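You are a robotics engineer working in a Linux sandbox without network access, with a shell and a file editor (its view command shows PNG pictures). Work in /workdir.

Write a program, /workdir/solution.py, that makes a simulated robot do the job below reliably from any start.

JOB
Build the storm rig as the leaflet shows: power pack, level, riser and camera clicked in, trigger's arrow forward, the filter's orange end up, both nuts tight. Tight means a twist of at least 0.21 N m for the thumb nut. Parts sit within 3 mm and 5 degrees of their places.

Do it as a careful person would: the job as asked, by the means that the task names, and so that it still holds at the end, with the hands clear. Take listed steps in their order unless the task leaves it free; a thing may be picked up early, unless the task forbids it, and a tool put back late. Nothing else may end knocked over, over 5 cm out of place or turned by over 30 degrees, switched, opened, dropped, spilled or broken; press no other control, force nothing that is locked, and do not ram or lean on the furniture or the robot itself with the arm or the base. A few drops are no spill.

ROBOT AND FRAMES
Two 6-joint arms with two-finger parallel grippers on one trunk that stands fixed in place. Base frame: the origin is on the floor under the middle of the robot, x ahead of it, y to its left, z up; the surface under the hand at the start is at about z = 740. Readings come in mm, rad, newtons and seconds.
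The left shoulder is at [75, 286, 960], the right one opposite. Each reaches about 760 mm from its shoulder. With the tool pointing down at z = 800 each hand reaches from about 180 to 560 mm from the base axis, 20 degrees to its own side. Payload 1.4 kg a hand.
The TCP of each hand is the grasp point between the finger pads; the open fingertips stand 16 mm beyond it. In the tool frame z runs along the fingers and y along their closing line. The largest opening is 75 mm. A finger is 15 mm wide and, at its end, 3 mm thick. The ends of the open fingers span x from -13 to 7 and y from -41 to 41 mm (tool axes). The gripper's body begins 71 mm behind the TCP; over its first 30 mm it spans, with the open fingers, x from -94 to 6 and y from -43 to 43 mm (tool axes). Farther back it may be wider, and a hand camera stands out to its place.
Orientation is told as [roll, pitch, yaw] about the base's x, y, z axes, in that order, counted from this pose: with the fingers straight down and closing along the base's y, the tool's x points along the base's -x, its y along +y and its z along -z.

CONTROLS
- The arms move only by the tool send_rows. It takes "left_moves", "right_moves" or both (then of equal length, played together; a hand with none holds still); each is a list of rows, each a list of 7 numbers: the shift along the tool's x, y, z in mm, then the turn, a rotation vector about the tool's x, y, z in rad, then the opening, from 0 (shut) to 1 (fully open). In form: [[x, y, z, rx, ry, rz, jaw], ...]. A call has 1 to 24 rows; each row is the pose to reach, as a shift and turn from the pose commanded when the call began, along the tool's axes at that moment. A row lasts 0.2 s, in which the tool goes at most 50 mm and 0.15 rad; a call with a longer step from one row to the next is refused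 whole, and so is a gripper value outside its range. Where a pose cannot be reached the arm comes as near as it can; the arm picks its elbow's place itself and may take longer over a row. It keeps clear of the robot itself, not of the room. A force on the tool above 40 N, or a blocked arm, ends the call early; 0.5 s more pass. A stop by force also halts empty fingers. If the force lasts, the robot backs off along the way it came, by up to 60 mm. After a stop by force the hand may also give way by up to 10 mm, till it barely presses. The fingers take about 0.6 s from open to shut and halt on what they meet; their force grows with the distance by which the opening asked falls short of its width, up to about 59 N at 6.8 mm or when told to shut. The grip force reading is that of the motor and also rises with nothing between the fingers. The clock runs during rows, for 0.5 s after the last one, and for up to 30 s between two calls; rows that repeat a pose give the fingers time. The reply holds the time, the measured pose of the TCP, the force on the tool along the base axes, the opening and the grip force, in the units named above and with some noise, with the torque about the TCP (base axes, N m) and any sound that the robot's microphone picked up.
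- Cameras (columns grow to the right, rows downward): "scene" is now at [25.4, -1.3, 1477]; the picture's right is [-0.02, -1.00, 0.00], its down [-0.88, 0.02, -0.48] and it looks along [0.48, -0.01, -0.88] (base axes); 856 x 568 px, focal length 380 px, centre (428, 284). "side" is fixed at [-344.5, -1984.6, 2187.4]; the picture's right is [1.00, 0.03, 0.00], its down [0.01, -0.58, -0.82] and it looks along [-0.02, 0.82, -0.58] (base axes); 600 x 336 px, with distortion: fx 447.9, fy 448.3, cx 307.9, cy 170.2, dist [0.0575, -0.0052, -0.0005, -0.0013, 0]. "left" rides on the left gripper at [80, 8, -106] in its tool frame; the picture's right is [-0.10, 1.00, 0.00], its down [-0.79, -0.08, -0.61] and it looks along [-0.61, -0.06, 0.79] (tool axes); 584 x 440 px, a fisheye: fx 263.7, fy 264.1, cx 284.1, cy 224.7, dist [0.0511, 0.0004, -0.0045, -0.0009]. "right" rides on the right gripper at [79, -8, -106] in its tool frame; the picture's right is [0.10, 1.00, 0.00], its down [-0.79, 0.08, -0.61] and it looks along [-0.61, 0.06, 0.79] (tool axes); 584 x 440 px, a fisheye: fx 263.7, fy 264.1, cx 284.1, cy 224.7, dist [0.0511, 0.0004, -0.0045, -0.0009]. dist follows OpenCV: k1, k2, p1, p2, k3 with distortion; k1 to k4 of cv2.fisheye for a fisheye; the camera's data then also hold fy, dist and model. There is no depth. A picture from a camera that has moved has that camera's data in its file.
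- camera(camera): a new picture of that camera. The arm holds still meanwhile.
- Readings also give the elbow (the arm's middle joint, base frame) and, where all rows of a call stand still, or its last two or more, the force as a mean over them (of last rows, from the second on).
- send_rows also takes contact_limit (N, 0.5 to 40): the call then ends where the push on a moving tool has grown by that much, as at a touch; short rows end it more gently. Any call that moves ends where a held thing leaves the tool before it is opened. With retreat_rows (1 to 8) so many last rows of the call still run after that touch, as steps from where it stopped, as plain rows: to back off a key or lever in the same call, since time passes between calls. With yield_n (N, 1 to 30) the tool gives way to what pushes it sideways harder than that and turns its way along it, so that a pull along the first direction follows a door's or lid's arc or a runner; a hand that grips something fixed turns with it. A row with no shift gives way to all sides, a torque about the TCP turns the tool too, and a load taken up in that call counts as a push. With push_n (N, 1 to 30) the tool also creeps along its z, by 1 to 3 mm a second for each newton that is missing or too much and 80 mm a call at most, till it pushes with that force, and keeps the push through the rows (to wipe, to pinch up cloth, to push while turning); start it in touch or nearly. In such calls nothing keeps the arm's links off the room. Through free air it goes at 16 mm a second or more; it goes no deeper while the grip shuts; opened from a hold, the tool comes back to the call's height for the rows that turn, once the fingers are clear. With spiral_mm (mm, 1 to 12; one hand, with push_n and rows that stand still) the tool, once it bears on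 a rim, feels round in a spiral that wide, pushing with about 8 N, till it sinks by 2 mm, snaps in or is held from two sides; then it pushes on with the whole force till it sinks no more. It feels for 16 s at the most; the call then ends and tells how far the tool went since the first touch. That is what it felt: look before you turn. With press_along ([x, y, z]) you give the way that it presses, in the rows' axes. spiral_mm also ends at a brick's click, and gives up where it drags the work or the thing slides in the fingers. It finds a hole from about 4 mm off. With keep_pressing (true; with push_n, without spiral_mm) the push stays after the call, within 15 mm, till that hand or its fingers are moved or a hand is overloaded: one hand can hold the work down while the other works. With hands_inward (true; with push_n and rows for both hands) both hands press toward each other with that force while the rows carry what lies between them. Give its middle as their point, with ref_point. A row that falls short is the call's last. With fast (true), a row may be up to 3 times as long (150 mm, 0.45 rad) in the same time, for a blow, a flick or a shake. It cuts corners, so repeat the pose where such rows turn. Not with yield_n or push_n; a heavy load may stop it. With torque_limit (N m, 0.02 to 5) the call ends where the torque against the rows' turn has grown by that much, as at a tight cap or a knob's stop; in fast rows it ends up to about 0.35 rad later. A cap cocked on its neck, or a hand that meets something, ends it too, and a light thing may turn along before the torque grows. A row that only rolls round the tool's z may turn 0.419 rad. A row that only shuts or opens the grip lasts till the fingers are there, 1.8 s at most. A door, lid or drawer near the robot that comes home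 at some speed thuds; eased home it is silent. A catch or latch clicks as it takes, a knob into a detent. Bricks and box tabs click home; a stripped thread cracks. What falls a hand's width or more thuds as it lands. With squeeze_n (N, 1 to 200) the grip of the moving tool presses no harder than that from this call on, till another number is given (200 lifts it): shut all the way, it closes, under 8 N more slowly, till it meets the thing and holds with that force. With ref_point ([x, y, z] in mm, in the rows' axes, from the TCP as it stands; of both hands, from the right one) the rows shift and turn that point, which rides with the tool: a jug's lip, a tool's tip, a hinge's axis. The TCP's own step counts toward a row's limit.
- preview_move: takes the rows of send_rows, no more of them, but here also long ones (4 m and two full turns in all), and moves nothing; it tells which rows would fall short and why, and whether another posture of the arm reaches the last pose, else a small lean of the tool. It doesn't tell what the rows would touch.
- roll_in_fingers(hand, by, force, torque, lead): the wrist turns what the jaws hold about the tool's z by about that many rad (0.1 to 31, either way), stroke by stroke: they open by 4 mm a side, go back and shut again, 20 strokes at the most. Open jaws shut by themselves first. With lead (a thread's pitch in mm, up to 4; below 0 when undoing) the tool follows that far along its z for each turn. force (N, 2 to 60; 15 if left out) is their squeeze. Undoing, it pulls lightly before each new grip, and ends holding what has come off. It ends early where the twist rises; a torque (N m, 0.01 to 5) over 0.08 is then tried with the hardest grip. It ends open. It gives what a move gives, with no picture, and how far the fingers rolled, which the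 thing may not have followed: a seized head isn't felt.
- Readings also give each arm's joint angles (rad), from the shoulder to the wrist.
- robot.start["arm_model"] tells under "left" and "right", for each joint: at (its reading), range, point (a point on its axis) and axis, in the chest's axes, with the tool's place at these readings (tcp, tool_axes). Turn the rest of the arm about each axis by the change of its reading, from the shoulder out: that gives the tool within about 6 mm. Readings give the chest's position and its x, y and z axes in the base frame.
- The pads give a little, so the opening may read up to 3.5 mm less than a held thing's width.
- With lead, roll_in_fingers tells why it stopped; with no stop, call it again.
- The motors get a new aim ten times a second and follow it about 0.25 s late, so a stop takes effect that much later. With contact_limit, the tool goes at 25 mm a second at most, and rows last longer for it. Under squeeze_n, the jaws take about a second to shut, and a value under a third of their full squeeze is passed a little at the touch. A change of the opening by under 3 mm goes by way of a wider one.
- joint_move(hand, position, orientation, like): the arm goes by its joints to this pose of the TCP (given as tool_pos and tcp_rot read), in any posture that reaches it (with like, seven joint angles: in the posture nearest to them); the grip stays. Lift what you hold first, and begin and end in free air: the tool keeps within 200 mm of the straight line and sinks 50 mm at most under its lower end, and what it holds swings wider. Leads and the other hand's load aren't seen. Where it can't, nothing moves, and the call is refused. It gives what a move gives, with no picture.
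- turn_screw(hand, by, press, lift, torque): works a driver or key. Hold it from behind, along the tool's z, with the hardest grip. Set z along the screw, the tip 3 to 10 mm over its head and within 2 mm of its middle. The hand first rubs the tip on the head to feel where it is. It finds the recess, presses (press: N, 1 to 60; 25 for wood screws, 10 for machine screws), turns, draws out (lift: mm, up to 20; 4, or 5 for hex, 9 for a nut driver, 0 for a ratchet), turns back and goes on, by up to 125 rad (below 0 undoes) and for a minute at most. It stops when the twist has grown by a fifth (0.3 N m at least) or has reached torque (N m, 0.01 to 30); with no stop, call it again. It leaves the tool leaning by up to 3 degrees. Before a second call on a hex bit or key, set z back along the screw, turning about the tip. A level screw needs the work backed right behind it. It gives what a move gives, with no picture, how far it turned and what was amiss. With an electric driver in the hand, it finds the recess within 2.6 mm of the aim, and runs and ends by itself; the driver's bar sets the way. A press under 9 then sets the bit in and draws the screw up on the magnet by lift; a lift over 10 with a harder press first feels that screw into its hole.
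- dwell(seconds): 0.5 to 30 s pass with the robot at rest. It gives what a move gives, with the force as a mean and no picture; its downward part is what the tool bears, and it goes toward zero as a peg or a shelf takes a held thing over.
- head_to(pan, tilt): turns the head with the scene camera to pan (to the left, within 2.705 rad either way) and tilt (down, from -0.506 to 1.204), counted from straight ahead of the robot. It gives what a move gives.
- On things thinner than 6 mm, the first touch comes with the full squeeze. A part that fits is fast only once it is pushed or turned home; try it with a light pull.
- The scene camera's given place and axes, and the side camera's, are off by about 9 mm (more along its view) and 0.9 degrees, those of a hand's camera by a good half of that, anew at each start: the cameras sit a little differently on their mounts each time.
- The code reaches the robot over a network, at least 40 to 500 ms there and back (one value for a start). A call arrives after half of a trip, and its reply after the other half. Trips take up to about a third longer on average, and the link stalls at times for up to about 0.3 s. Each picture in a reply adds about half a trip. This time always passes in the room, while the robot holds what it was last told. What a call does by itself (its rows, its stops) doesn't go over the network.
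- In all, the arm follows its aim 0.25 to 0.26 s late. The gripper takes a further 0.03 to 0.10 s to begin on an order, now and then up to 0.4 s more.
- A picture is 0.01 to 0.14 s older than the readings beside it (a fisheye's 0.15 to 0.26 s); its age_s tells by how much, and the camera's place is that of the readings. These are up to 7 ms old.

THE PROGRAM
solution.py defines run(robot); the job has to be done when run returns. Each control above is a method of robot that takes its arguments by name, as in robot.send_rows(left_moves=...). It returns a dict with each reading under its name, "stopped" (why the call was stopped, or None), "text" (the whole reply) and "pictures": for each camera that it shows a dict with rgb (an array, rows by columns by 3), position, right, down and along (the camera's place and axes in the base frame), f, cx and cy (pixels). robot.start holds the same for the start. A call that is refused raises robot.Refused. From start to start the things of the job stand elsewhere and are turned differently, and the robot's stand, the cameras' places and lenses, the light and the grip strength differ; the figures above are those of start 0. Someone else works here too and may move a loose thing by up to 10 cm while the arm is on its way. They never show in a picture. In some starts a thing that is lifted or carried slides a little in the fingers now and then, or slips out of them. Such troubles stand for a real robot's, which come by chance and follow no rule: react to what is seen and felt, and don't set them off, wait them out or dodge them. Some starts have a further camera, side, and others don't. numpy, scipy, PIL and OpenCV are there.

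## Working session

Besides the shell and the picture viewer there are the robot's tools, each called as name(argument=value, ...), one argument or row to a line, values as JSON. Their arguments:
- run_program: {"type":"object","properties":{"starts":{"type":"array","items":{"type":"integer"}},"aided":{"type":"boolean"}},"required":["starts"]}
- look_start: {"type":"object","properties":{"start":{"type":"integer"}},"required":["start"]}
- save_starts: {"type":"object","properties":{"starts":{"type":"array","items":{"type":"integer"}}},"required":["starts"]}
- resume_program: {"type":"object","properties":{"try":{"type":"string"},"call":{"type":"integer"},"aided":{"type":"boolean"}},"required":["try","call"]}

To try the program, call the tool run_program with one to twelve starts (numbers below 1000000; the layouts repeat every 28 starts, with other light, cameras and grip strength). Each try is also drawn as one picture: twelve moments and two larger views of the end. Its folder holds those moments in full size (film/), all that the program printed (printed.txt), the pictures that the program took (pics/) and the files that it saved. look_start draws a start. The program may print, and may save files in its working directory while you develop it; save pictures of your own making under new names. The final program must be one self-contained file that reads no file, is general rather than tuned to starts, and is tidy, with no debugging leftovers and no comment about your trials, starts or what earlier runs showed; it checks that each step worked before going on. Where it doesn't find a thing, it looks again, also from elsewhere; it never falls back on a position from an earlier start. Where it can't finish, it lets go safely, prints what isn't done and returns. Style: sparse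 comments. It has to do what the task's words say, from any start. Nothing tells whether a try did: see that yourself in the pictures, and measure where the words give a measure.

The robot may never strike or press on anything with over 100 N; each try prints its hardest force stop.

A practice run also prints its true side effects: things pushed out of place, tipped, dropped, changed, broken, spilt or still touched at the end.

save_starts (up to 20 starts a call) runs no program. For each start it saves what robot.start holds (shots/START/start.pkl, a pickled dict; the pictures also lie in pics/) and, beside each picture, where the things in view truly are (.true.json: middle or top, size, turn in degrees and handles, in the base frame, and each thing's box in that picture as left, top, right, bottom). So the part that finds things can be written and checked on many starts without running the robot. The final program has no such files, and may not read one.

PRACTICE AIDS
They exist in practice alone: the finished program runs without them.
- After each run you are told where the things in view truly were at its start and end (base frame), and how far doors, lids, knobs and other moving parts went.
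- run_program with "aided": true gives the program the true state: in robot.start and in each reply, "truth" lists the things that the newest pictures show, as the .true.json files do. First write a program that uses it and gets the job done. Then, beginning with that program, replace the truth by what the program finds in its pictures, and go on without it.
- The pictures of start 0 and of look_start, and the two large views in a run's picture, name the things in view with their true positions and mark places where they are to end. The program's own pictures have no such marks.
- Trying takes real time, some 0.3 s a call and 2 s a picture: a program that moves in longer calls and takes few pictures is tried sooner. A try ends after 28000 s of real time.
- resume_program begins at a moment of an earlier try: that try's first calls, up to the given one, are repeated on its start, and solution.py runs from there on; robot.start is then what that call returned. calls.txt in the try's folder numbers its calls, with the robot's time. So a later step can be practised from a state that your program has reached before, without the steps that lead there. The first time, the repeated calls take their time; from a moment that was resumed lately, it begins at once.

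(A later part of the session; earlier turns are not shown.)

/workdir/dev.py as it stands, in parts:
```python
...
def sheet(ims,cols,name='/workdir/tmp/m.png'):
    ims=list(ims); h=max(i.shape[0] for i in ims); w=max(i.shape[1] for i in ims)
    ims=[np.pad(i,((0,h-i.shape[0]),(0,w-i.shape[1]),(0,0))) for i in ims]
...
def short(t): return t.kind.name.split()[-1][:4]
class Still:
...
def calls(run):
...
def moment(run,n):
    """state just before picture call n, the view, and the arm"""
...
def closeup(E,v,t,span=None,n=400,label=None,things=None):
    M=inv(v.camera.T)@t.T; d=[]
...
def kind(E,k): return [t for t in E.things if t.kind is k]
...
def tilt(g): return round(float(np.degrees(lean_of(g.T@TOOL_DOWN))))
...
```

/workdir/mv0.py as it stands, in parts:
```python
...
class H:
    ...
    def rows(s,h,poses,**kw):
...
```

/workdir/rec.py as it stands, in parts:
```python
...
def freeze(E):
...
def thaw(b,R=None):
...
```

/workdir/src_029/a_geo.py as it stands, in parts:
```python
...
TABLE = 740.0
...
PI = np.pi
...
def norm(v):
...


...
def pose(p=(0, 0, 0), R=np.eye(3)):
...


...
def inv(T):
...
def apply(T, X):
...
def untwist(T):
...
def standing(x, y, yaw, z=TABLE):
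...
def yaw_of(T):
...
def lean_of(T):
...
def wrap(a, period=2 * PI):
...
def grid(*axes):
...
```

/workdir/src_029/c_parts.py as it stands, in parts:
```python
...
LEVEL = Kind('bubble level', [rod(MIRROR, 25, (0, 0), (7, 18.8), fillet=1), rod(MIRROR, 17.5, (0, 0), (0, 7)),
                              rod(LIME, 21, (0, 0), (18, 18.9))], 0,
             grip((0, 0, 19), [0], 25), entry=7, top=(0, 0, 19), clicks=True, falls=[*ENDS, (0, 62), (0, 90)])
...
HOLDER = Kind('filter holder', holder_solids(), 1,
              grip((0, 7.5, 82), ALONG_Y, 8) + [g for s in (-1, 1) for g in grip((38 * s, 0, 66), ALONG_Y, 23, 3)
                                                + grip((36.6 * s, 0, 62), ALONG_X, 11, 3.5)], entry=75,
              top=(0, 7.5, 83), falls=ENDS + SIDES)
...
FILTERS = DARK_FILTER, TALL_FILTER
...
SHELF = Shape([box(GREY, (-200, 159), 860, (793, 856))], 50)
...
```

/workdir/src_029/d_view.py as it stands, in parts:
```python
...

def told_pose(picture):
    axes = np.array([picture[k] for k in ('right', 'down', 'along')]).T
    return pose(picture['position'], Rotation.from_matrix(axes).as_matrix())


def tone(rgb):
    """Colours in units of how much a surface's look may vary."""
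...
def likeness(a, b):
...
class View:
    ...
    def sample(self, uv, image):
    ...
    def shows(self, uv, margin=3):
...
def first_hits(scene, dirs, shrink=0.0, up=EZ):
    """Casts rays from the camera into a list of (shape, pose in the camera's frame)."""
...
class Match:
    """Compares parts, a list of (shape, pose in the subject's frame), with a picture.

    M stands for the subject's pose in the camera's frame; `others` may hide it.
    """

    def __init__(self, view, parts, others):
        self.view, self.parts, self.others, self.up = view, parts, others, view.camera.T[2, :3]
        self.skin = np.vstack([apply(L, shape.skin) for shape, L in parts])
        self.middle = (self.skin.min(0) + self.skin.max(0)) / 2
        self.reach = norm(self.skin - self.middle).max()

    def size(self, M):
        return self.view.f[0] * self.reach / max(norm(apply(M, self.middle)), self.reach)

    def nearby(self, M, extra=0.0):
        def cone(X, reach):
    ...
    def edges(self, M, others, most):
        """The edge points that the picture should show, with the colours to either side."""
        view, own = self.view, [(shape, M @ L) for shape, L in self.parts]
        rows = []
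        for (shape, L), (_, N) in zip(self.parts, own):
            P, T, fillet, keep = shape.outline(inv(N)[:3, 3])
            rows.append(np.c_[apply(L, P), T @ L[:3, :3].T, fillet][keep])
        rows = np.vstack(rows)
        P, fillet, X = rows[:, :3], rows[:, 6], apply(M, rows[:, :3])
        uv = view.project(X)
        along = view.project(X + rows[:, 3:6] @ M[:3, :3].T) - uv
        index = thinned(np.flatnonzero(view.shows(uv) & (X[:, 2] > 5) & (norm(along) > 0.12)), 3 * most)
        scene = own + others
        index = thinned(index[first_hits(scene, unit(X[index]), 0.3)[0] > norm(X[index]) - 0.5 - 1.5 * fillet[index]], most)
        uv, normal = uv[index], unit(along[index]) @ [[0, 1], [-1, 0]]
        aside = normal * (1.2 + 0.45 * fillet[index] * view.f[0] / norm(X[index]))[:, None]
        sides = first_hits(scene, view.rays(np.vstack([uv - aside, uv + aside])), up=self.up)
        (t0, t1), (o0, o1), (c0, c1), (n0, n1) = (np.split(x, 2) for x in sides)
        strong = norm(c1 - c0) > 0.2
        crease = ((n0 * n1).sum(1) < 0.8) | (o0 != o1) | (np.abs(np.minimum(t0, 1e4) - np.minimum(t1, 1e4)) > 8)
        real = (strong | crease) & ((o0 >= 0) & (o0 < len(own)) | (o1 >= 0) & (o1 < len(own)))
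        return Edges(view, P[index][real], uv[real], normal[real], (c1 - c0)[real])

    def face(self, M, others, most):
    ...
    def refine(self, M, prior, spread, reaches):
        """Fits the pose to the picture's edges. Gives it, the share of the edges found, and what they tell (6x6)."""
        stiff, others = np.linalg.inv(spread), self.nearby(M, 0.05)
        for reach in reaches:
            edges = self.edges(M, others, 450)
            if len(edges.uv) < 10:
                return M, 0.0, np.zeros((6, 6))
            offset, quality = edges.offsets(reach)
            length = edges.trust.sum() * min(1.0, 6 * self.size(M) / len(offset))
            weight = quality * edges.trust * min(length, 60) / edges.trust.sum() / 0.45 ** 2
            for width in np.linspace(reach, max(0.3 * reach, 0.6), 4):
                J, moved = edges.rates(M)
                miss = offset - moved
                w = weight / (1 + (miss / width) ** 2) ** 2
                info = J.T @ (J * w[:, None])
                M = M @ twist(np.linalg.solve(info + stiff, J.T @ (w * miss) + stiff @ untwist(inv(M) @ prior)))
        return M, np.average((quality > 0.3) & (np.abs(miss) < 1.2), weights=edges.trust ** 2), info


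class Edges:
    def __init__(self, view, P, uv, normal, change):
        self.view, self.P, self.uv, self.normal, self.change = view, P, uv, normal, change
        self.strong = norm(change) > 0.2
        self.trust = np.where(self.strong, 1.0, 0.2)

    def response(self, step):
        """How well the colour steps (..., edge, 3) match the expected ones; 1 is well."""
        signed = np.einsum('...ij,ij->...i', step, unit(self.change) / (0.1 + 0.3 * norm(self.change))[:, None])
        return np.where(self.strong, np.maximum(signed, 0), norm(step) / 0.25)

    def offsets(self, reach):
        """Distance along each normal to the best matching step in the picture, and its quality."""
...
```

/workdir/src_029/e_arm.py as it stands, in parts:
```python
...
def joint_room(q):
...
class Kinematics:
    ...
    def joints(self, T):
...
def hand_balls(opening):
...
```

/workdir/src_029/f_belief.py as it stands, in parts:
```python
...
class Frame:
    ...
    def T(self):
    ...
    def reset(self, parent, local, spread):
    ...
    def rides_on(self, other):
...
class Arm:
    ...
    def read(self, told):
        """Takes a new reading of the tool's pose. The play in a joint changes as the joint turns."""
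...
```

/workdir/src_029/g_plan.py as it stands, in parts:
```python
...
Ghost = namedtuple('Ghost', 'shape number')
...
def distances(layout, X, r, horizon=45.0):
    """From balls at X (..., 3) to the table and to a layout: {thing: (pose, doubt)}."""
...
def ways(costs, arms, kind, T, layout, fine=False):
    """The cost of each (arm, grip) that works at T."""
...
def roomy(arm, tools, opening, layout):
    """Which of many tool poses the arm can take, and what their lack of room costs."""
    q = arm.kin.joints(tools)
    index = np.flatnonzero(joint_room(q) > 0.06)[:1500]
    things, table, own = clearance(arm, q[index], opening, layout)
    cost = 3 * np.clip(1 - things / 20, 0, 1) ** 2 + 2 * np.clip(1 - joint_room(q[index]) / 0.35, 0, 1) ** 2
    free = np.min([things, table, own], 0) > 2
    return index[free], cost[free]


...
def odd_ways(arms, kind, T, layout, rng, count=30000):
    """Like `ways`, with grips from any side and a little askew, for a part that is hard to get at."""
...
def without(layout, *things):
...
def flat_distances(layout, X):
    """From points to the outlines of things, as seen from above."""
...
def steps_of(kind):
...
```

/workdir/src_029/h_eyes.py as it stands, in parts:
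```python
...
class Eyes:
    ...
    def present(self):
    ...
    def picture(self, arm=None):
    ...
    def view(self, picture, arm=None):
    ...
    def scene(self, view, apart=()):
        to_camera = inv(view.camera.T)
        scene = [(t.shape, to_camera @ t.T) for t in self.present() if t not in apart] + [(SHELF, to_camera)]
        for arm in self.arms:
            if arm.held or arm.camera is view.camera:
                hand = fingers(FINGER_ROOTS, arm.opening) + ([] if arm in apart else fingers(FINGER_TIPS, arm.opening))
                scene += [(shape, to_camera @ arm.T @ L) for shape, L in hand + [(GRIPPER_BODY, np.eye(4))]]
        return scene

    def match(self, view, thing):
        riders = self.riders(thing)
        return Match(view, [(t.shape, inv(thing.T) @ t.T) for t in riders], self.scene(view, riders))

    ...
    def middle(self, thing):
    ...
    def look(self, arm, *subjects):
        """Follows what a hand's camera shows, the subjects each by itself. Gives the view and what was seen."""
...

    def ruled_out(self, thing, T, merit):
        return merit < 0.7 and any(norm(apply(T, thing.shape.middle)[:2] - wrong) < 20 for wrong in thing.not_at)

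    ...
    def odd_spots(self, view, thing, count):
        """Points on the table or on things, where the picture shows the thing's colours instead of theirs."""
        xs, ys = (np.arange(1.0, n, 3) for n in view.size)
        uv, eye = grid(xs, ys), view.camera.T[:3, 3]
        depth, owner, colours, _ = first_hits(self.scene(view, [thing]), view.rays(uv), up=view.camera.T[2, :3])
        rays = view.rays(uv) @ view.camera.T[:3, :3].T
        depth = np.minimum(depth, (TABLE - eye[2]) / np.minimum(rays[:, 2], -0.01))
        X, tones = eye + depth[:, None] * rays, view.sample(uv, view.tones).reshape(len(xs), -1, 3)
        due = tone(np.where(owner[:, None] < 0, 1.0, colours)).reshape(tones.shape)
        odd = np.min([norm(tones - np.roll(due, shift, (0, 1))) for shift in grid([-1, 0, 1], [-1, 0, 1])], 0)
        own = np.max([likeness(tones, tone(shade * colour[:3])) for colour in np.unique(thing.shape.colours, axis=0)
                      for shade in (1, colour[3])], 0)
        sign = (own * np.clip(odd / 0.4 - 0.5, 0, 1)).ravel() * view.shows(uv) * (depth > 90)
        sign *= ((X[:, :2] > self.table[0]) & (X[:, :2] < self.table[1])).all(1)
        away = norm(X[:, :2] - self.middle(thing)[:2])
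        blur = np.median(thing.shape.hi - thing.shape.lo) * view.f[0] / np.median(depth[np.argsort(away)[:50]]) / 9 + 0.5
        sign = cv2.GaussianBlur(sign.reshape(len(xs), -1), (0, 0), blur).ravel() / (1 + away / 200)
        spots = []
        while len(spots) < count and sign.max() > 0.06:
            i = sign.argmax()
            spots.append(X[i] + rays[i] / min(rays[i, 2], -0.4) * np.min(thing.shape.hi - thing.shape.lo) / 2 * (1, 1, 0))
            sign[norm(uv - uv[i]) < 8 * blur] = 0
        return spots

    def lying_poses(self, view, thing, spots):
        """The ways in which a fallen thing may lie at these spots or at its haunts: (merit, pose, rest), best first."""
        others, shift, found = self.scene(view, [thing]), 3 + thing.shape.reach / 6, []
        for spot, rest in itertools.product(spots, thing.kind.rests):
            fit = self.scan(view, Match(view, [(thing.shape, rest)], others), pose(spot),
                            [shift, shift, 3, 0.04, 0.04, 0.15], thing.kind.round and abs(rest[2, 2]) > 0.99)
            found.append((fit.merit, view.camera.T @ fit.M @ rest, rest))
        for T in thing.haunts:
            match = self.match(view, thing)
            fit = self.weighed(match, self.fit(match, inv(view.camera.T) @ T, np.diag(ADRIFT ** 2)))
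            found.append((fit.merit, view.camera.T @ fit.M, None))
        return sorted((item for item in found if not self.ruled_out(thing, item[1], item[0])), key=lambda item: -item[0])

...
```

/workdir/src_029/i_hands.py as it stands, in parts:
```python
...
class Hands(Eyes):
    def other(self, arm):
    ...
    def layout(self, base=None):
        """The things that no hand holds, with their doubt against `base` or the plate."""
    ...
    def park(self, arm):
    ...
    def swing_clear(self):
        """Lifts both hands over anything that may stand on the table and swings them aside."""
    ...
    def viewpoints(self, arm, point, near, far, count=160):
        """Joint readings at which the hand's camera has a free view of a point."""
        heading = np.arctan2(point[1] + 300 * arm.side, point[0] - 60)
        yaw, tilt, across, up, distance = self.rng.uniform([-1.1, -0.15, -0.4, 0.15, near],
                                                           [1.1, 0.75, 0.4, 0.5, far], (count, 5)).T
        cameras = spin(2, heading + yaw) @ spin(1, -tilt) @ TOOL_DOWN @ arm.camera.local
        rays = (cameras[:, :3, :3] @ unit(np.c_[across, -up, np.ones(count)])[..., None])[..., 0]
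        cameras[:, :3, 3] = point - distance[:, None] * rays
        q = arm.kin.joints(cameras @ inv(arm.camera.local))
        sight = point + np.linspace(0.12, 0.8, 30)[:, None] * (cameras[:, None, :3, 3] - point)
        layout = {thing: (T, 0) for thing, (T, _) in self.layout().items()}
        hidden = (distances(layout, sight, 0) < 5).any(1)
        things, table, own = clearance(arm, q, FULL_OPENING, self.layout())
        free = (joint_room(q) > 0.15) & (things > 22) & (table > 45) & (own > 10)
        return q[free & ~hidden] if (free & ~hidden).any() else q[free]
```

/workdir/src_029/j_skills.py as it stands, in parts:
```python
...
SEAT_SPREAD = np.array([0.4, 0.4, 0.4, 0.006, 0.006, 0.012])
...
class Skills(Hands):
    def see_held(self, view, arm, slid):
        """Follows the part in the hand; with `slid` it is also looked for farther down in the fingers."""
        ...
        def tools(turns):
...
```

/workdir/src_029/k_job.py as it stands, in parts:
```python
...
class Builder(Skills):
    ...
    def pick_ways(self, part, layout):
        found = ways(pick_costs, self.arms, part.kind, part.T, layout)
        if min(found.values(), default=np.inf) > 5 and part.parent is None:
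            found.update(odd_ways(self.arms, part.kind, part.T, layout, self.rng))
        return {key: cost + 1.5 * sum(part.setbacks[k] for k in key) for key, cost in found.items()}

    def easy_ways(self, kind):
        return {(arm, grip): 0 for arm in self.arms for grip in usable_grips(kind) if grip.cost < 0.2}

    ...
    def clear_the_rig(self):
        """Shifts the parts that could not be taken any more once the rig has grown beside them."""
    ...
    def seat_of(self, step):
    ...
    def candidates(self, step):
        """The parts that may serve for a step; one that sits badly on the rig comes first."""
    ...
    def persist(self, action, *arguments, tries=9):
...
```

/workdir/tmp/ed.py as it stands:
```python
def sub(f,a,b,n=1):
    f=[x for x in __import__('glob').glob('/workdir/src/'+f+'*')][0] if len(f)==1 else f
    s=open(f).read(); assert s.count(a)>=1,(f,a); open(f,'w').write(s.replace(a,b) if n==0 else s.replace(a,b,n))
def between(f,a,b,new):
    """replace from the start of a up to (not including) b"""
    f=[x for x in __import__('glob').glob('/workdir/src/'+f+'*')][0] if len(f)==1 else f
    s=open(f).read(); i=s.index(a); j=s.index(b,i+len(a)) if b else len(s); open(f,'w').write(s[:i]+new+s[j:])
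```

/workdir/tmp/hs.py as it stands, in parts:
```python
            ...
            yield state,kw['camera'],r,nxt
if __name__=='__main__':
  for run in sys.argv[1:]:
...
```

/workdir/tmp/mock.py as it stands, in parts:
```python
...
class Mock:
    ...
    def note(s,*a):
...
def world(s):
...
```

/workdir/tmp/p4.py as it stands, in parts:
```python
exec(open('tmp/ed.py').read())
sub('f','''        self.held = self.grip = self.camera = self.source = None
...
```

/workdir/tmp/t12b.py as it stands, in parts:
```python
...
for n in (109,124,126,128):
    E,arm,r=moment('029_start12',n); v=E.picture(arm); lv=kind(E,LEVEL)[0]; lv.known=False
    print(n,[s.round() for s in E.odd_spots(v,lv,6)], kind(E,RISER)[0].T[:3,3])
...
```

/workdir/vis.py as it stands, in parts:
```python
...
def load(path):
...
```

View /workdir/tmp/m.png

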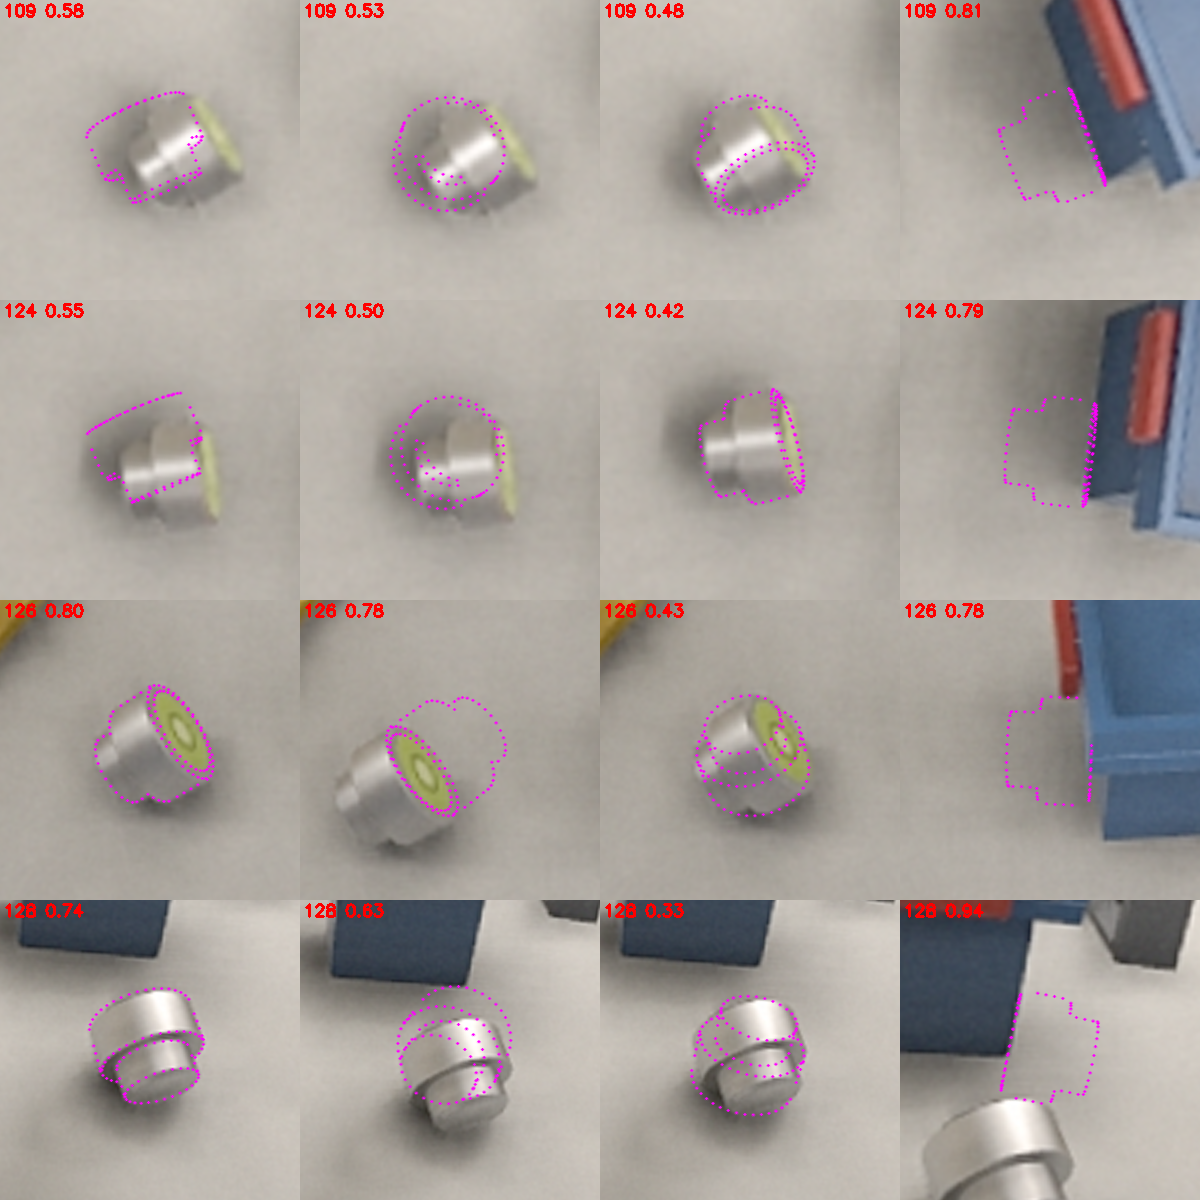

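```bash
cd /workdir
cat > tmp/e1.py <<'EOF'
exec(open('tmp/ed.py').read())
sub('d','''    M stands for the subject's pose in the camera's frame; `others` may hide it.
    """

    def __init__(self, view, parts, others):
        self.view, self.parts, self.others, self.up = view, parts, others, view.camera.T[2, :3]
''','''    M stands for the subject's pose in the camera's frame; `others` may hide it. `pale` weighs edges between light greys.
    """

    def __init__(self, view, parts, others, pale=FAINT):
        self.view, self.parts, self.others, self.pale, self.up = view, parts, others, pale, view.camera.T[2, :3]
''')
sub('d','''        return Edges(view, P[index][real], uv[real], normal[real], (c1 - c0)[real])
''','''        trust = np.where(strong, 1, np.where(np.minimum(c0, c1).min(1) > 0.6, self.pale, FAINT))
        return Edges(view, P[index][real], uv[real], normal[real], (c1 - c0)[real], trust[real])
''')
sub('d','''    def __init__(self, view, P, uv, normal, change):
        self.view, self.P, self.uv, self.normal, self.change = view, P, uv, normal, change
        self.strong = norm(change) > 0.2
        self.trust = np.where(self.strong, 1.0, 0.2)
''','''    def __init__(self, view, P, uv, normal, change, trust):
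        self.view, self.P, self.uv, self.normal, self.change, self.trust = view, P, uv, normal, change, trust
''')
sub('d','np.where(self.strong, np.maximum(signed, 0)','np.where(self.trust == 1, np.maximum(signed, 0)')
sub('d','''def told_pose(picture):''','''FAINT, PALE = 0.2, 0.7


def told_pose(picture):''')
sub('h','''for t in riders], self.scene(view, riders))''','''for t in riders], self.scene(view, riders),
                     PALE if thing.fallen else FAINT)''')
sub('h','Match(view, [(thing.shape, rest)], others)','Match(view, [(thing.shape, rest)], others, PALE)')
sub('h','+ [(SHELF, to_camera)]','+ [(SHELF, to_camera @ pose((7, 0, 0)))]')
between('h','''        uv, eye = grid(xs, ys), view.camera.T[:3, 3]''','''        away = norm(X[:, :2]''','''        uv, eye, scene = grid(xs, ys), view.camera.T[:3, 3], self.scene(view, [thing])
        depth, owner, colours, _ = first_hits(scene, view.rays(uv), up=view.camera.T[2, :3])
        rays = view.rays(uv) @ view.camera.T[:3, :3].T
        depth = np.minimum(depth, (TABLE - eye[2]) / np.minimum(rays[:, 2], -0.01))
        X, tones = eye + depth[:, None] * rays, view.sample(uv, view.tones).reshape(len(xs), -1, 3)
        due = tone(np.where(owner[:, None] < 0, 1.0, colours)).reshape(tones.shape)
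        off = np.array([tones - np.roll(due, shift, (0, 1)) for shift in grid([-1, 0, 1], [-1, 0, 1])])
        off[..., 0] -= np.clip(off[..., 0], -0.7, 0)
        own = np.max([likeness(tones, tone(shade * colour[:3])) for colour in np.unique(thing.shape.colours, axis=0)
                      for shade in (1, colour[3])], 0)

        def amid(mask):
            return cv2.erode(np.uint8(mask.reshape(own.shape)), np.ones((3, 3)))
        fair = view.shows(uv) & ((X[:, :2] > self.table[0]) & (X[:, :2] < self.table[1])).all(1)
        fair &= owner < [shape for shape, _ in scene].index(SHELF)
        busy = norm(view.sample(uv, cv2.morphologyEx(view.tones, cv2.MORPH_GRADIENT, np.ones((3, 3))))).reshape(own.shape)
        odd = np.maximum(norm(off).min(0), 1.4 * (busy - np.median(busy)) * amid(fair & (owner < 0)))
        sign = own * np.clip(odd / 0.4 - 0.5, 0, 1) * amid(fair)
''')
sub('h','cv2.GaussianBlur(sign.reshape(len(xs), -1), (0, 0), blur).ravel()','cv2.GaussianBlur(sign, (0, 0), blur).ravel()')
sub('h','''    def ruled_out(self, thing, T, merit):
''','''    def overlaps(self, thing, T):
        others = {other: (other.T, 0) for other in self.present() if not other.rides_on(thing)}
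        return np.mean(distances(others, apply(T, thing.shape.skin), 0) < -2.5) > 0.15

    def ruled_out(self, thing, T, merit):
''')
sub('h','''        return sorted((item for item in found if not self.ruled_out(thing, item[1], item[0])), key=lambda item: -item[0])''',
'''        found = [(merit, T, rest) for merit, T, rest in found
                 if not (self.ruled_out(thing, T, merit) or self.overlaps(thing, T))]
        return sorted(found, key=lambda item: -item[0])''')
sub('i','''        layout = {thing: (T, 0) for thing, (T, _) in self.layout().items()}
''','''        layout = {thing: (T, 0) for thing, (T, _) in self.layout().items()} | {Ghost(SHELF, 0): (np.eye(4), 12)}
''')
between('k','''        found = ways(pick_costs, self.arms, part.kind, part.T, layout)
        if min''','''    def easy_ways''','''        def chastened(found):
            return {key: cost + 1.5 * sum(part.setbacks[k] for k in key) for key, cost in found.items()}
        found = chastened(ways(pick_costs, self.arms, part.kind, part.T, layout))
        if min(found.values(), default=np.inf) > 5 and part.parent is None:
            found |= chastened(odd_ways(self.arms, part.kind, part.T, layout, self.rng))
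        return found

''')
EOF
python tmp/e1.py && python tmp/t12b.py | tail -8
```

```text
109 [array([ 281., -348.,  792.]), array([ 239., -202.,  756.]), array([ 238., -107.,  749.]), array([ 260., -292.,  740.])] [ 299.82 -370.9   739.97]
[(np.float64(0.63), array([ 260., -284.,  750.]), 83), (np.float64(0.46), array([ 262., -286.,  749.]), 177), (np.float64(0.46), array([ 261., -292.,  750.]), 63), (np.float64(0.3), array([ 259., -293.,  747.]), 5)]
124 [array([ 257., -288.,  740.]), array([ 279., -370.,  785.]), array([ 299., -359.,  785.]), array([ 293., -337.,  740.]), array([ 320., -337.,  740.]), array([ 397., -384.,  784.])] [ 299.91 -371.02  739.96]
[(np.float64(0.57), array([ 263., -285.,  749.]), 88), (np.float64(0.55), array([ 263., -286.,  750.]), 175), (np.float64(0.48), array([ 261., -293.,  750.]), 60), (np.float64(0.24), array([ 260., -293.,  748.]), 3)]
126 [array([ 264., -293.,  740.]), array([ 284., -354.,  740.]), array([ 360., -361.,  814.]), array([ 449., -313.,  818.]), array([ 226., -374.,  891.]), array([ 235., -237.,  740.])] [ 299.9  -371.05  739.96]
[(np.float64(0.71), array([ 260., -291.,  751.]), 65), (np.float64(0.47), array([ 254., -290.,  749.]), 89), (np.float64(0.45), array([ 264., -287.,  747.]), 178), (np.float64(0.21), array([ 255., -298.,  749.]), 2)]
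128 [array([ 258., -301.,  740.]), array([ 270., -214.,  749.]), array([ 260., -271.,  740.]), array([ 279., -323.,  740.]), array([ 310., -325.,  740.]), array([ 665., -242.,  779.])] [ 299.78 -371.08  739.95]
[(np.float64(0.74), array([ 260., -292.,  751.]), 65), (np.float64(0.53), array([ 259., -291.,  750.]), 88), (np.float64(0.38), array([ 261., -298.,  750.]), 177), (np.float64(0.22), array([ 263., -300.,  748.]), 1)]
```

View /workdir/tmp/m.png

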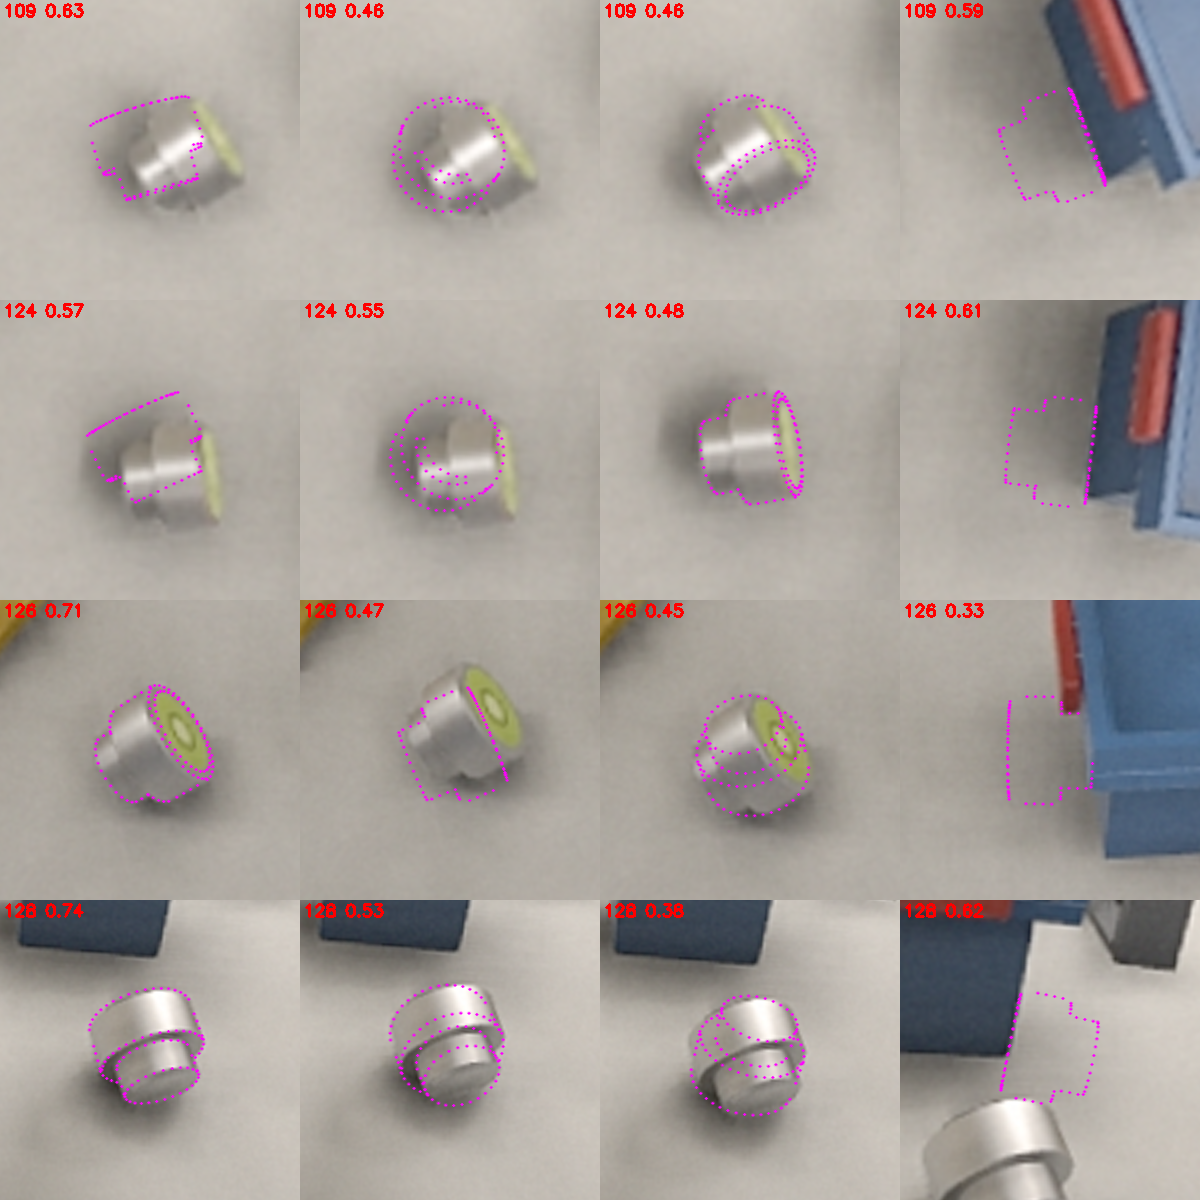

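```bash
cd /workdir && cat > tmp/t12c.py <<'EOF'
exec(open('dev.py').read())
for n,sp in ((128,[277.,-344,740]),(128,[262.,-289,740]),(124,[277.,-344,740]),(124,[262.,-289,740])):
    E,arm,r=moment('029_start12',n); v=E.picture(arm); lv=kind(E,LEVEL)[0]; lv.known=False; lv.haunts=[]
    for m,T,rest in E.lying_poses(v,lv,[np.array(sp)])[:3]:
        ma=Match(v,[(lv.shape,np.eye(4))],E.scene(v,[lv]),PALE); M=inv(v.camera.T)@T
        e=ma.edges(M,ma.nearby(M),450); off,q=e.offsets(2)
        print(n,round(m,2),round(np.degrees(lean_of(T))),np.round(ma.colours(M),2),[(t,(e.trust==t).sum(),round(float(((q>.3)&(abs(off)<1.2))[e.trust==t].mean()),2)) for t in np.unique(e.trust).tolist()])
EOF
python tmp/t12c.py
```

```text
128 0.62 89 [1.   0.97] [(0.7, np.int64(48), 0.06), (1.0, np.int64(20), 1.0)]
128 0.33 58 [1.   0.95] [(0.7, np.int64(78), 0.19), (1.0, np.int64(8), 0.88)]
128 0.25 178 [1.   0.88] [(0.7, np.int64(94), 0.16), (1.0, np.int64(8), 0.88)]
128 0.74 65 [1.  0.8] [(0.7, np.int64(100), 0.82)]
128 0.53 88 [1.   0.78] [(0.7, np.int64(101), 0.58)]
128 0.38 177 [1.   0.79] [(0.7, np.int64(99), 0.43)]
124 0.61 65 [1.   0.69] [(0.7, np.int64(37), 0.08), (1.0, np.int64(32), 1.0)]
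124 0.36 93 [1.   0.75] [(0.7, np.int64(91), 0.4), (1.0, np.int64(7), 0.57)]
124 0.29 180 [1.   0.72] [(0.7, np.int64(83), 0.17), (1.0, np.int64(14), 0.86)]
124 0.57 88 [1.   0.82] [(0.7, np.int64(75), 0.64)]
124 0.55 175 [1.   0.81] [(0.7, np.int64(94), 0.54)]
124 0.48 60 [1.  0.8] [(0.7, np.int64(45), 0.84), (1.0, np.int64(62), 0.37)]
```

```bash
cd /workdir && cat > tmp/e2.py <<'EOF'
exec(open('tmp/ed.py').read())
sub('d','''        return M, np.average((quality > 0.3) & (np.abs(miss) < 1.2), weights=edges.trust ** 2), info
''','''        found, pale = (quality > 0.3) & (np.abs(miss) < 1.2), edges.trust == PALE
        share = np.average(found, weights=edges.trust ** 2)
        return M, min(share, found[pale].mean() + 0.1) if pale.mean() > 0.3 else share, info
''')
EOF
python tmp/e2.py; python tmp/t12c.py | cut -c1-20; cat tmp/mo.sh; cat $(grep -o 'tmp/[a-z0-9_]*.py' tmp/mo.sh | head -1)
```

```text
128 0.3 58 [1.   0.9
128 0.26 90 [1.   0.
128 0.24 178 [1.   0
128 0.74 65 [1.  0.8
128 0.53 88 [1.   0.
128 0.38 177 [1.   0
124 0.36 93 [1.   0.
124 0.23 180 [1.   0
124 0.13 61 [1.   0.
124 0.57 88 [1.   0.
124 0.55 175 [1.   0
124 0.48 60 [1.  0.8
cd /workdir; a=(); b=(); i=0; for s in "$@"; do if (( i%2 )); then b+=($s); else a+=($s); fi; i=$((i+1)); done
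python tmp/mock.py ${a[@]} > tmp/mo_a.txt 2>&1 & python tmp/mock.py ${b[@]} > tmp/mo_b.txt 2>&1; wait; cat tmp/mo_a.txt tmp/mo_b.txt | uniq | cut -c1-260
"""no-vision mock: python tmp/mock.py layouts..."""
exec(open('dev.py').read())
import re
class Mock:
    class Refused(Exception): pass
    def __init__(s,st): s.start=st; s.r={k:v for k,v in st.items() if k!='pictures'}; s.n=0; s.rows=0; s.log=[]; s.pics=0
    def note(s,*a):
        if a[0] not in('state','mark','look','survey'): s.log.append(a)
    def send_rows(s,**kw):
        s.n+=1; h='left' if 'left_moves' in kw else 'right'; rows=np.array(kw[h+'_moves']); arm=s.E.arms[h=='right']; s.rows+=len(rows)
        P=twist(np.vstack([np.zeros(6),rows[:,:6]])); a,b=gap(P[:-1],P[1:])
        if a.max()>50 or b.max()>.15 or len(rows)>24: raise s.Refused(f'step {a.max()} {b.max()} {len(rows)}')
        T=arm.told(arm.q)@P[-1]
        if 'contact_limit' in kw and arm.held and kw['contact_limit']<10: T=raised(T,2 if kw['contact_limit']==6 else 5) if arm.held.kind is not TRIGGER else T
        s.r[h+'_tool_pos']=T[:3,3]; s.r[h+'_tcp_rot']=Rotation.from_matrix((T@TOOL_DOWN)[:3,:3]).as_euler('xyz')
        w=rows[-1,6]*75; s.r[h+'_grip_width']=w if w>0 or not arm.grip else arm.grip.width-.5
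        return {**s.r,'stopped':None,'text':'',**({'heard':'snap'} if 'push_n' in kw else {})}
    def roll_in_fingers(s,**kw): return {**s.r,'stopped':'twist','text':''}
def world(s):
    f=f'tmp/world{s}.pkl'; st=pickle.load(open(f'shots/{s}/start.pkl','rb')); R=Mock(st)
    if not os.path.exists(f):
        E=Builder(R); from_truth(E,truth_of(s),.5); v=E.view(st['pictures']['scene'])
        for t in E.loose(): E.track(v,t)
        E.outline_table(v); E.find(v,E.things[2],.3); E.outline_table(v); from_truth(E,truth_of(s),.5); E.belief.P*=0.02
        open(f,'wb').write(freeze(E))
    E=R.E=thaw(open(f,'rb').read(),R)
    E.stuck=set()
    for a in E.arms: a.nudge(Kinematics.MEAN-a.kin.values)
    for t in E.things: t.examined=True; t.setbacks=Counter(); t.rack=(t.parent,t.local); t.haunts=[]
    return E,R
class Seen(dict):
    def __missing__(s,k): return True
def look(s,arm,*a):
    s.robot.pics+=1
    for t in dict.fromkeys([*s.loose(),*a]):
        if norm(s.middle(t)-arm.camera.T[:3,3])<330+2*t.shape.reach: s.belief.measure(s.belief.relation(t,arm.camera),np.zeros(6),[.8,.8,.8,.01,.01,.01])
    return None,Seen()
def why(E,step):
    K=STEPS[step][0]; base,at,*_=E.seat_of(step)
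    for part in E.present():
        if part.kind is K and part not in E.fitted.values():
            for tag,T,lay,offs,play in (('pick',part.T,without(E.layout(part),part),lift_offsets(K),9),('seat',base.T@at,without(E.layout(base),part),seat_offsets(K),4)):
                ok=0; best=-9; blk={}
                for arm in E.arms:
                    for g in usable_grips(K):
                        if np.isfinite(grip_costs(arm,g,K,T,lay,offs,play).min()): ok+=1; continue
                        rm=joint_room(arm.kin.joints(T@pose(offs)@(K.twins@g.T)[:,None])).min(1).max(); best=max(best,rm)
                        if np.isfinite(grip_costs(arm,g,K,T,{},offs,play).min()):
                            b=tuple(sorted({short(t) for t in lay if not np.isfinite(grip_costs(arm,g,K,T,{t:lay[t]},offs,play).min())})); blk[b]=blk.get(b,0)+1
                if not ok: E.note('PRINT',f'  {tag} at {T[:2,3].round()} yaw {np.degrees(yaw_of(T)):.0f} dist {min(norm(T[:2,3]-(60,y)) for y in (-300,300)):.0f} room {best:.2f} {blk}')
def screw(s,nut,seat):
    y=max((s.stroke_range(arm,nut,usable_grips(NUT)[0]) for arm in s.arms),key=len); s.note('span',np.ptp(y) if len(y) else 0); nut.local=seat.at
Skills.screw=screw; Skills.see_held=lambda *a:True; Eyes.look=look; Eyes.survey=lambda s:None; Builder.search=lambda s:None
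for s in map(int,sys.argv[1:]):
    E,R=world(s); t0=time.time(); out=[]; pr=print; print=lambda *a:R.note('PRINT',*a)
    miss=[short(t) for t in E.things if not t.known]
    try:
        E.attempt=None; E.swing_clear(); E.persist(E.place_plate)
        for step in range(len(STEPS)):
            if STEPS[step][0] is NUT and sum(t.kind is NUT and t.known and t not in E.fitted.values() for t in E.things)==0: continue
            E.persist(E.do_step,step,tries=4)
    except Setback as e:
        open(f'tmp/fail{s}.pkl','wb').write(freeze(E))
        why(E,len(E.fitted))
    print=pr
    for l in R.log:
        if l[0]=='plate': out.append(f'({l[1][0]:.0f},{l[1][1]:.0f},{l[2]:.0f})->({l[3][0]:.0f},{l[3][1]:.0f},{l[4]:.0f})'+''.join('~'+n.split()[-1][:4] for n in l[5]))
        if l[0]=='step': out.append(l[2].split()[-1][:3]+f':{l[3][0]}{l[4]:.0f}'+(f'[{l[5]:.0f}]' if l[5]>6 else '')+'>'*l[6])
        if l[0] in('aside','drag'): out.append({'aside':'~','drag':'DRAG'}[l[0]]+l[1].split()[-1][:4]+'X'*(l[2] is None))
        if l[0]=='pass': out.append(f'PASS{l[2][0]}{l[4]:.0f}')
        if l[0]=='span': out.append(f'<{l[1]:.1f}>')
        if l[0]=='PRINT': out.append('\n    !!'+l[1])
    print(s,miss or '',' '.join(out),f'| {R.n}c {R.rows}r {R.pics}p {time.time()-t0:.0f}s',flush=True)
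```

```bash
cd /workdir && cat > tmp/mock2.py <<'EOF'
"""fallen parts mock: python tmp/mock2.py KIND[:rest,rest] seed0 nseeds"""
src=open('tmp/mock.py').read(); exec(src[:src.index('for s in map(int')])
def ready(s):
    f=f'tmp/ready{s}.pkl'; E,R=world(s)
    if not os.path.exists(f):
        E.attempt=None; E.swing_clear(); E.persist(E.place_plate); E.clear_the_rig(); [E.park(a) for a in E.arms]; open(f,'wb').write(pickle.dumps((freeze(E),R.r)))
    b,R.r=pickle.load(open(f,'rb')); E=R.E=thaw(b,R); R.log=[]; return E,R
def case(K,ri,seed):
    rng=np.random.default_rng(seed*100+ri); s=int(rng.integers(28)); E,R=ready(s); step=steps_of(K)[0]
    for k in range(step):
        p=E.candidates(k)[-1] if k!=3 and k!=11 else E.candidates(k)[0]; se=E.seat_of(k); p.reset(se.base,se.at,SEAT_SPREAD); E.fitted[k]=p
    part=E.candidates(step)[0]; rest=K.rests[ri]; lay=without(E.layout(),part)
    for o in E.candidates(step)[1:]: o.kind_=o.kind; E.fitted[100]=o
    for _ in range(3000):
        u=rng.uniform(); xy=part.T[:2,3]*u+(1-u)*E.plate.T[:2,3]+rng.normal(size=2)*(25+_/20); T=standing(*xy,rng.uniform(-PI,PI))@rest; X=apply(T,K.shape.skin)
        if flat_distances({t:(P,0) for t,(P,_) in lay.items()},X).min()>2 and (X[:,:2]>E.table[0]).all() and (X[:,:2]<E.table[1]).all() and X[:,0].min()>175: break
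    part.reset(None,T,np.r_[1,1,.3,.01,.01,.02]); part.fallen=True
    return E,R,part,step,s
def report(R):
    out=[]
    for l in R.log:
        if l[0]=='step': out.append(f'{l[3][0]}{l[4]:.0f}[{l[5]:.0f}]'+'>'*l[6])
        if l[0] in('aside','drag'): out.append({'aside':'~','drag':'DRAG'}[l[0]]+l[1].split()[-1][:4]+'X'*(l[2] is None))
        if l[0]=='pass': out.append(f'PASS{l[2][0]}{l[4]:.0f}')
        if l[0]=='PRINT': out.append('!'+l[1][9:42])
    return ' '.join(out)
if __name__=='__main__' and len(sys.argv)>3:
  Builder.retrieve=lambda s,p:(p.reset(None,p.haunts[0],np.r_[1,1,.3,.01,.01,.02]),setattr(p,'known',True))
  Builder.clear_the_rig0=Builder.clear_the_rig
  for a in sys.argv[3:]:
    K=globals()[a.split(':')[0]]
    for ri in map(int,a.split(':')[1].split(',')) if ':' in a else [i for i,r in enumerate(K.rests) if r[2,2]<.99]:
        for seed in range(int(sys.argv[1]),int(sys.argv[1])+int(sys.argv[2])):
            pr=print; print=lambda *a:None; E,R,part,step,s=case(K,ri,seed); t0=time.time(); print=lambda *a:R.note('PRINT',*a); ok='ok'; xy=E.middle(part)[:2].round()
            try: E.persist(E.do_step,step,tries=3)
            except Setback: ok='FAIL'
            print=pr; print(a.split(':')[0],ri,f'{np.degrees(lean_of(K.rests[ri])):.0f}',f's{seed} L{s}',xy,ok,report(R)[:150],f'{time.time()-t0:.0f}s',flush=True)
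EOF
cat > tmp/e3.py <<'EOF'
exec(open('tmp/ed.py').read())
sub('g','''    q = arm.kin.joints(tools)
    index = np.flatnonzero(joint_room(q) > 0.06)[:1500]
''','''    q, balls = arm.kin.joints(tools), hand_balls(opening)
    lowest = (tools[:, 2, :3] @ balls[:, :3].T - balls[:, 3]).min(1) + tools[:, 2, 3]
    index = np.flatnonzero((joint_room(q) > 0.06) & (lowest > TABLE + 2))[:1500]
''')
EOF
python tmp/e3.py; cat > tmp/prep.py <<'EOF'
exec(open('tmp/mock2.py').read().split("if __name__")[0])
for s in map(int,sys.argv[1:]): ready(s)
EOF
(python tmp/prep.py $(seq 0 2 27) & python tmp/prep.py $(seq 1 2 27); wait) 2>&1 | tail -5; (timeout 420 python tmp/mock2.py 0 2 NUT LEVEL POST WEIGHT > tmp/a.txt 2>&1 & timeout 420 python tmp/mock2.py 0 1 PACK ROOF TRIGGER RISER > tmp/b.txt 2>&1; wait); cat tmp/a.txt tmp/b.txt
```

```text
Still running in the background as job /tmp/bash_jobs.1000/dee98faad9ab (pid 8959).
```

```bash
cd /workdir && cat > tmp/t10.py <<'EOF'
exec(open('dev.py').read())
for s in (10,0,1,4,5,6,7,8,9,14,19):
    L=calls(f'029_start{s}'); st=None; rows=[]
    for i,(name,kw,r,t) in enumerate(L):
        if name=='note':
            if r[0]=='state': st=r[1]
        elif name=='camera' and kw['camera']!='scene' and 'refused' not in r:
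            E=thaw(st,Still(None)); a=E.busy()
            if a and a.held.kind in FILTERS and len(rows)<(14 if s==10 else 30):
                tr={t['name']:t for t in r['truth']}; h=kind(E,HOLDER)[0]; f=tr.get(a.held.kind.name); H=tr.get(HOLDER.name)
                if f and H: rows.append((r['no'],short(a.held),a.name[0],tilt(a.grip),round(np.degrees(wrap(yaw_of(a.held.T)-yaw_of(h.T),PI)),1),round(np.degrees(wrap(np.radians(f['yaw']-H['yaw']),PI))),f['tilt'],(untwist(a.grasp.local)*np.r_[1,1,1,57,57,57]).round(1).tolist(),r[a.name+'_grip_width']))
    print('start',s)
    for x in rows if s==10 else [x for x,y in zip(rows,rows[1:]+[None]) if y is None or y[1]!=x[1]]: print('  ',*x)
EOF
python tmp/t10.py
```

```text
Traceback (most recent call last):
  File "/workdir/tmp/t10.py", line 11, in <module>
    if f and H: rows.append((r['no'],short(a.held),a.name[0],tilt(a.grip),round(np.degrees(wrap(yaw_of(a.held.T)-yaw_of(h.T),PI)),1),round(np.degrees(wrap(np.radians(f['yaw']-H['yaw']),PI))),f['tilt'],(untwist(a.grasp.local)*np.r_[1,1,1,57,57,57]).round(1).tolist(),r[a.name+'_grip_width']))
                                                                                                                                                                                                                                                                          ~^^^^^^^^^^^^^^^^^^^^^^
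KeyError: 'right_grip_width'
```

```bash
cd /workdir && sed -i "s/,r\[a.name+'_grip_width'\]))/,a.opening))/" tmp/t10.py && python tmp/t10.py
```

```text
start 10
   363 filt r 20 0.7 1 1 [0.9, -0.0, 2.1, 0.0, 0.2, 0.0] 0.9
   367 filt r 20 -0.1 -3 1 [0.9, 0.7, 2.0, -1.9, -0.1, -2.6] 0.9
   369 filt r 20 0.1 -3 1 [0.9, 0.7, 2.0, -1.9, -0.1, -2.6] 0.9
   372 filt r 20 0.0 -3 3 [0.9, 0.7, 2.0, -1.9, -0.1, -2.6] 0.9
   376 filt r 20 0.6 -2 2 [0.9, 0.7, 2.0, -1.9, -0.1, -2.6] 0.9
   379 filt r 20 -0.3 -3 1 [0.9, 1.1, 2.0, -1.9, -0.3, -3.0] 0.9
   381 filt r 20 0.1 -3 1 [0.9, 1.1, 2.0, -1.9, -0.3, -3.0] 0.9
   385 filt r 20 -0.2 -4 2 [0.9, 1.1, 2.0, -1.9, -0.3, -3.0] 0.9
   389 filt r 20 0.4 -3 1 [0.9, 1.1, 2.0, -1.9, -0.3, -3.0] 0.9
   392 filt r 20 -0.1 -3 1 [0.9, 1.4, 2.1, -1.9, -0.5, -3.2] 0.9
   394 filt r 20 -0.0 -4 1 [0.9, 1.4, 2.1, -1.9, -0.5, -3.2] 0.9
   397 filt r 20 -0.3 -4 3 [0.9, 1.4, 2.1, -1.9, -0.5, -3.2] 0.9
   401 filt r 20 0.4 -3 1 [0.9, 1.4, 2.1, -1.9, -0.5, -3.2] 0.9
   404 filt r 20 -0.1 -4 2 [0.8, 1.5, 2.1, -2.0, -0.7, -3.3] 0.9
start 0
   449 filt r 20 0.2 0 1 [0.7, -0.1, -0.4, -0.7, 0.4, -0.5] 1.0
start 1
   337 filt r 10 0.1 -1 1 [-1.0, 0.0, -0.5, -0.3, 0.3, -0.1] 1.0
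start 4
   395 filt r 10 -0.2 -1 0 [1.2, -0.1, -0.2, -0.5, 0.1, -1.1] 0.8
start 5
   359 filt r 20 0.2 0 1 [1.7, -0.1, 0.6, -0.2, 0.4, -0.2] 1.1
start 6
   387 filt r 20 -0.2 0 0 [1.1, -0.2, -0.6, -0.5, 0.1, -0.5] 1.0
start 7
   329 filt r 30 -0.1 -1 1 [-0.9, -0.0, -0.2, -1.0, -0.2, -0.5] 1.0
start 8
   353 filt r 10 -0.1 -1 1 [-0.5, -0.1, -0.7, -0.5, -0.0, -0.0] 1.1
start 9
   327 filt r 10 -0.1 0 1 [0.6, -0.0, -0.0, -0.1, 0.2, -0.2] 0.9
start 14
   381 filt r 20 -0.3 0 1 [0.0, -0.6, -0.1, -1.1, 0.1, 0.5] 1.0
start 19
   303 filt r 20 0.2 0 1 [-0.1, 0.0, -0.6, -0.4, 0.0, -0.2] 0.9
```

```bash
cd /workdir && python show.py 029_start10 1 352 372 | cut -c1-200; cat > tmp/t10b.py <<'EOF'
exec(open('dev.py').read())
ims=[]
for run,n in (('029_start10',363),('029_start10',376),('029_start5',None)):
    if n is None:
        L=calls(run); n=[r['no'] for name,kw,r,t in L if name=='camera' and 340<r['no']<360][-4]
    E,arm,r=moment(run,n); v,_=E.look(arm); p=arm.held
    ims.append(closeup(E,v,p,110,500,f'{n} before')); E.see_held(v,arm,True); ims.append(closeup(E,v,p,110,500,f'{n} after')); print(TR,untwist(arm.grasp.local)*np.r_[1,1,1,57,57,57])
sheet(ims[::2]+ims[1::2],3)
EOF
python tmp/t10b.py
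```

```text
== 029_start10
354 look stan0.80/2 nut0.88/1 filt0.79/0 filt0.84/1
363 look plat0.67/1 roof0.93/2 hold0.69/2
363 held filt0.71/46
367 look plat0.62/1 roof0.96/3 hold0.51/1
369 look plat0.61/1 roof0.94/3 hold0.53/1
369 aimed [0.2 0.4 86. ]
370 r 13 {'contact_limit': 6} [266.5 -183.2 956.1] F [-2. -1. 2.] w 0.9 stopped in row 5 (right hand): touch
370 lowered [0.5 0.4 78.5]
371 spiral [0.1 0.9 77.9]
372 look plat0.62/3 roof0.94/2 hold0.52/1
372 seen [-0.3 2. 79. ]
['filt0.71/46'] [ 0.88  0.72  1.98 -1.87 -0.09 -2.57]
['filt0.69/10'] [ 0.93  1.1   2.02 -1.88 -0.31 -2.98]
['filt0.84/1'] [ 1.67 -0.09  0.65 -0.22  0.41 -0.19]
```

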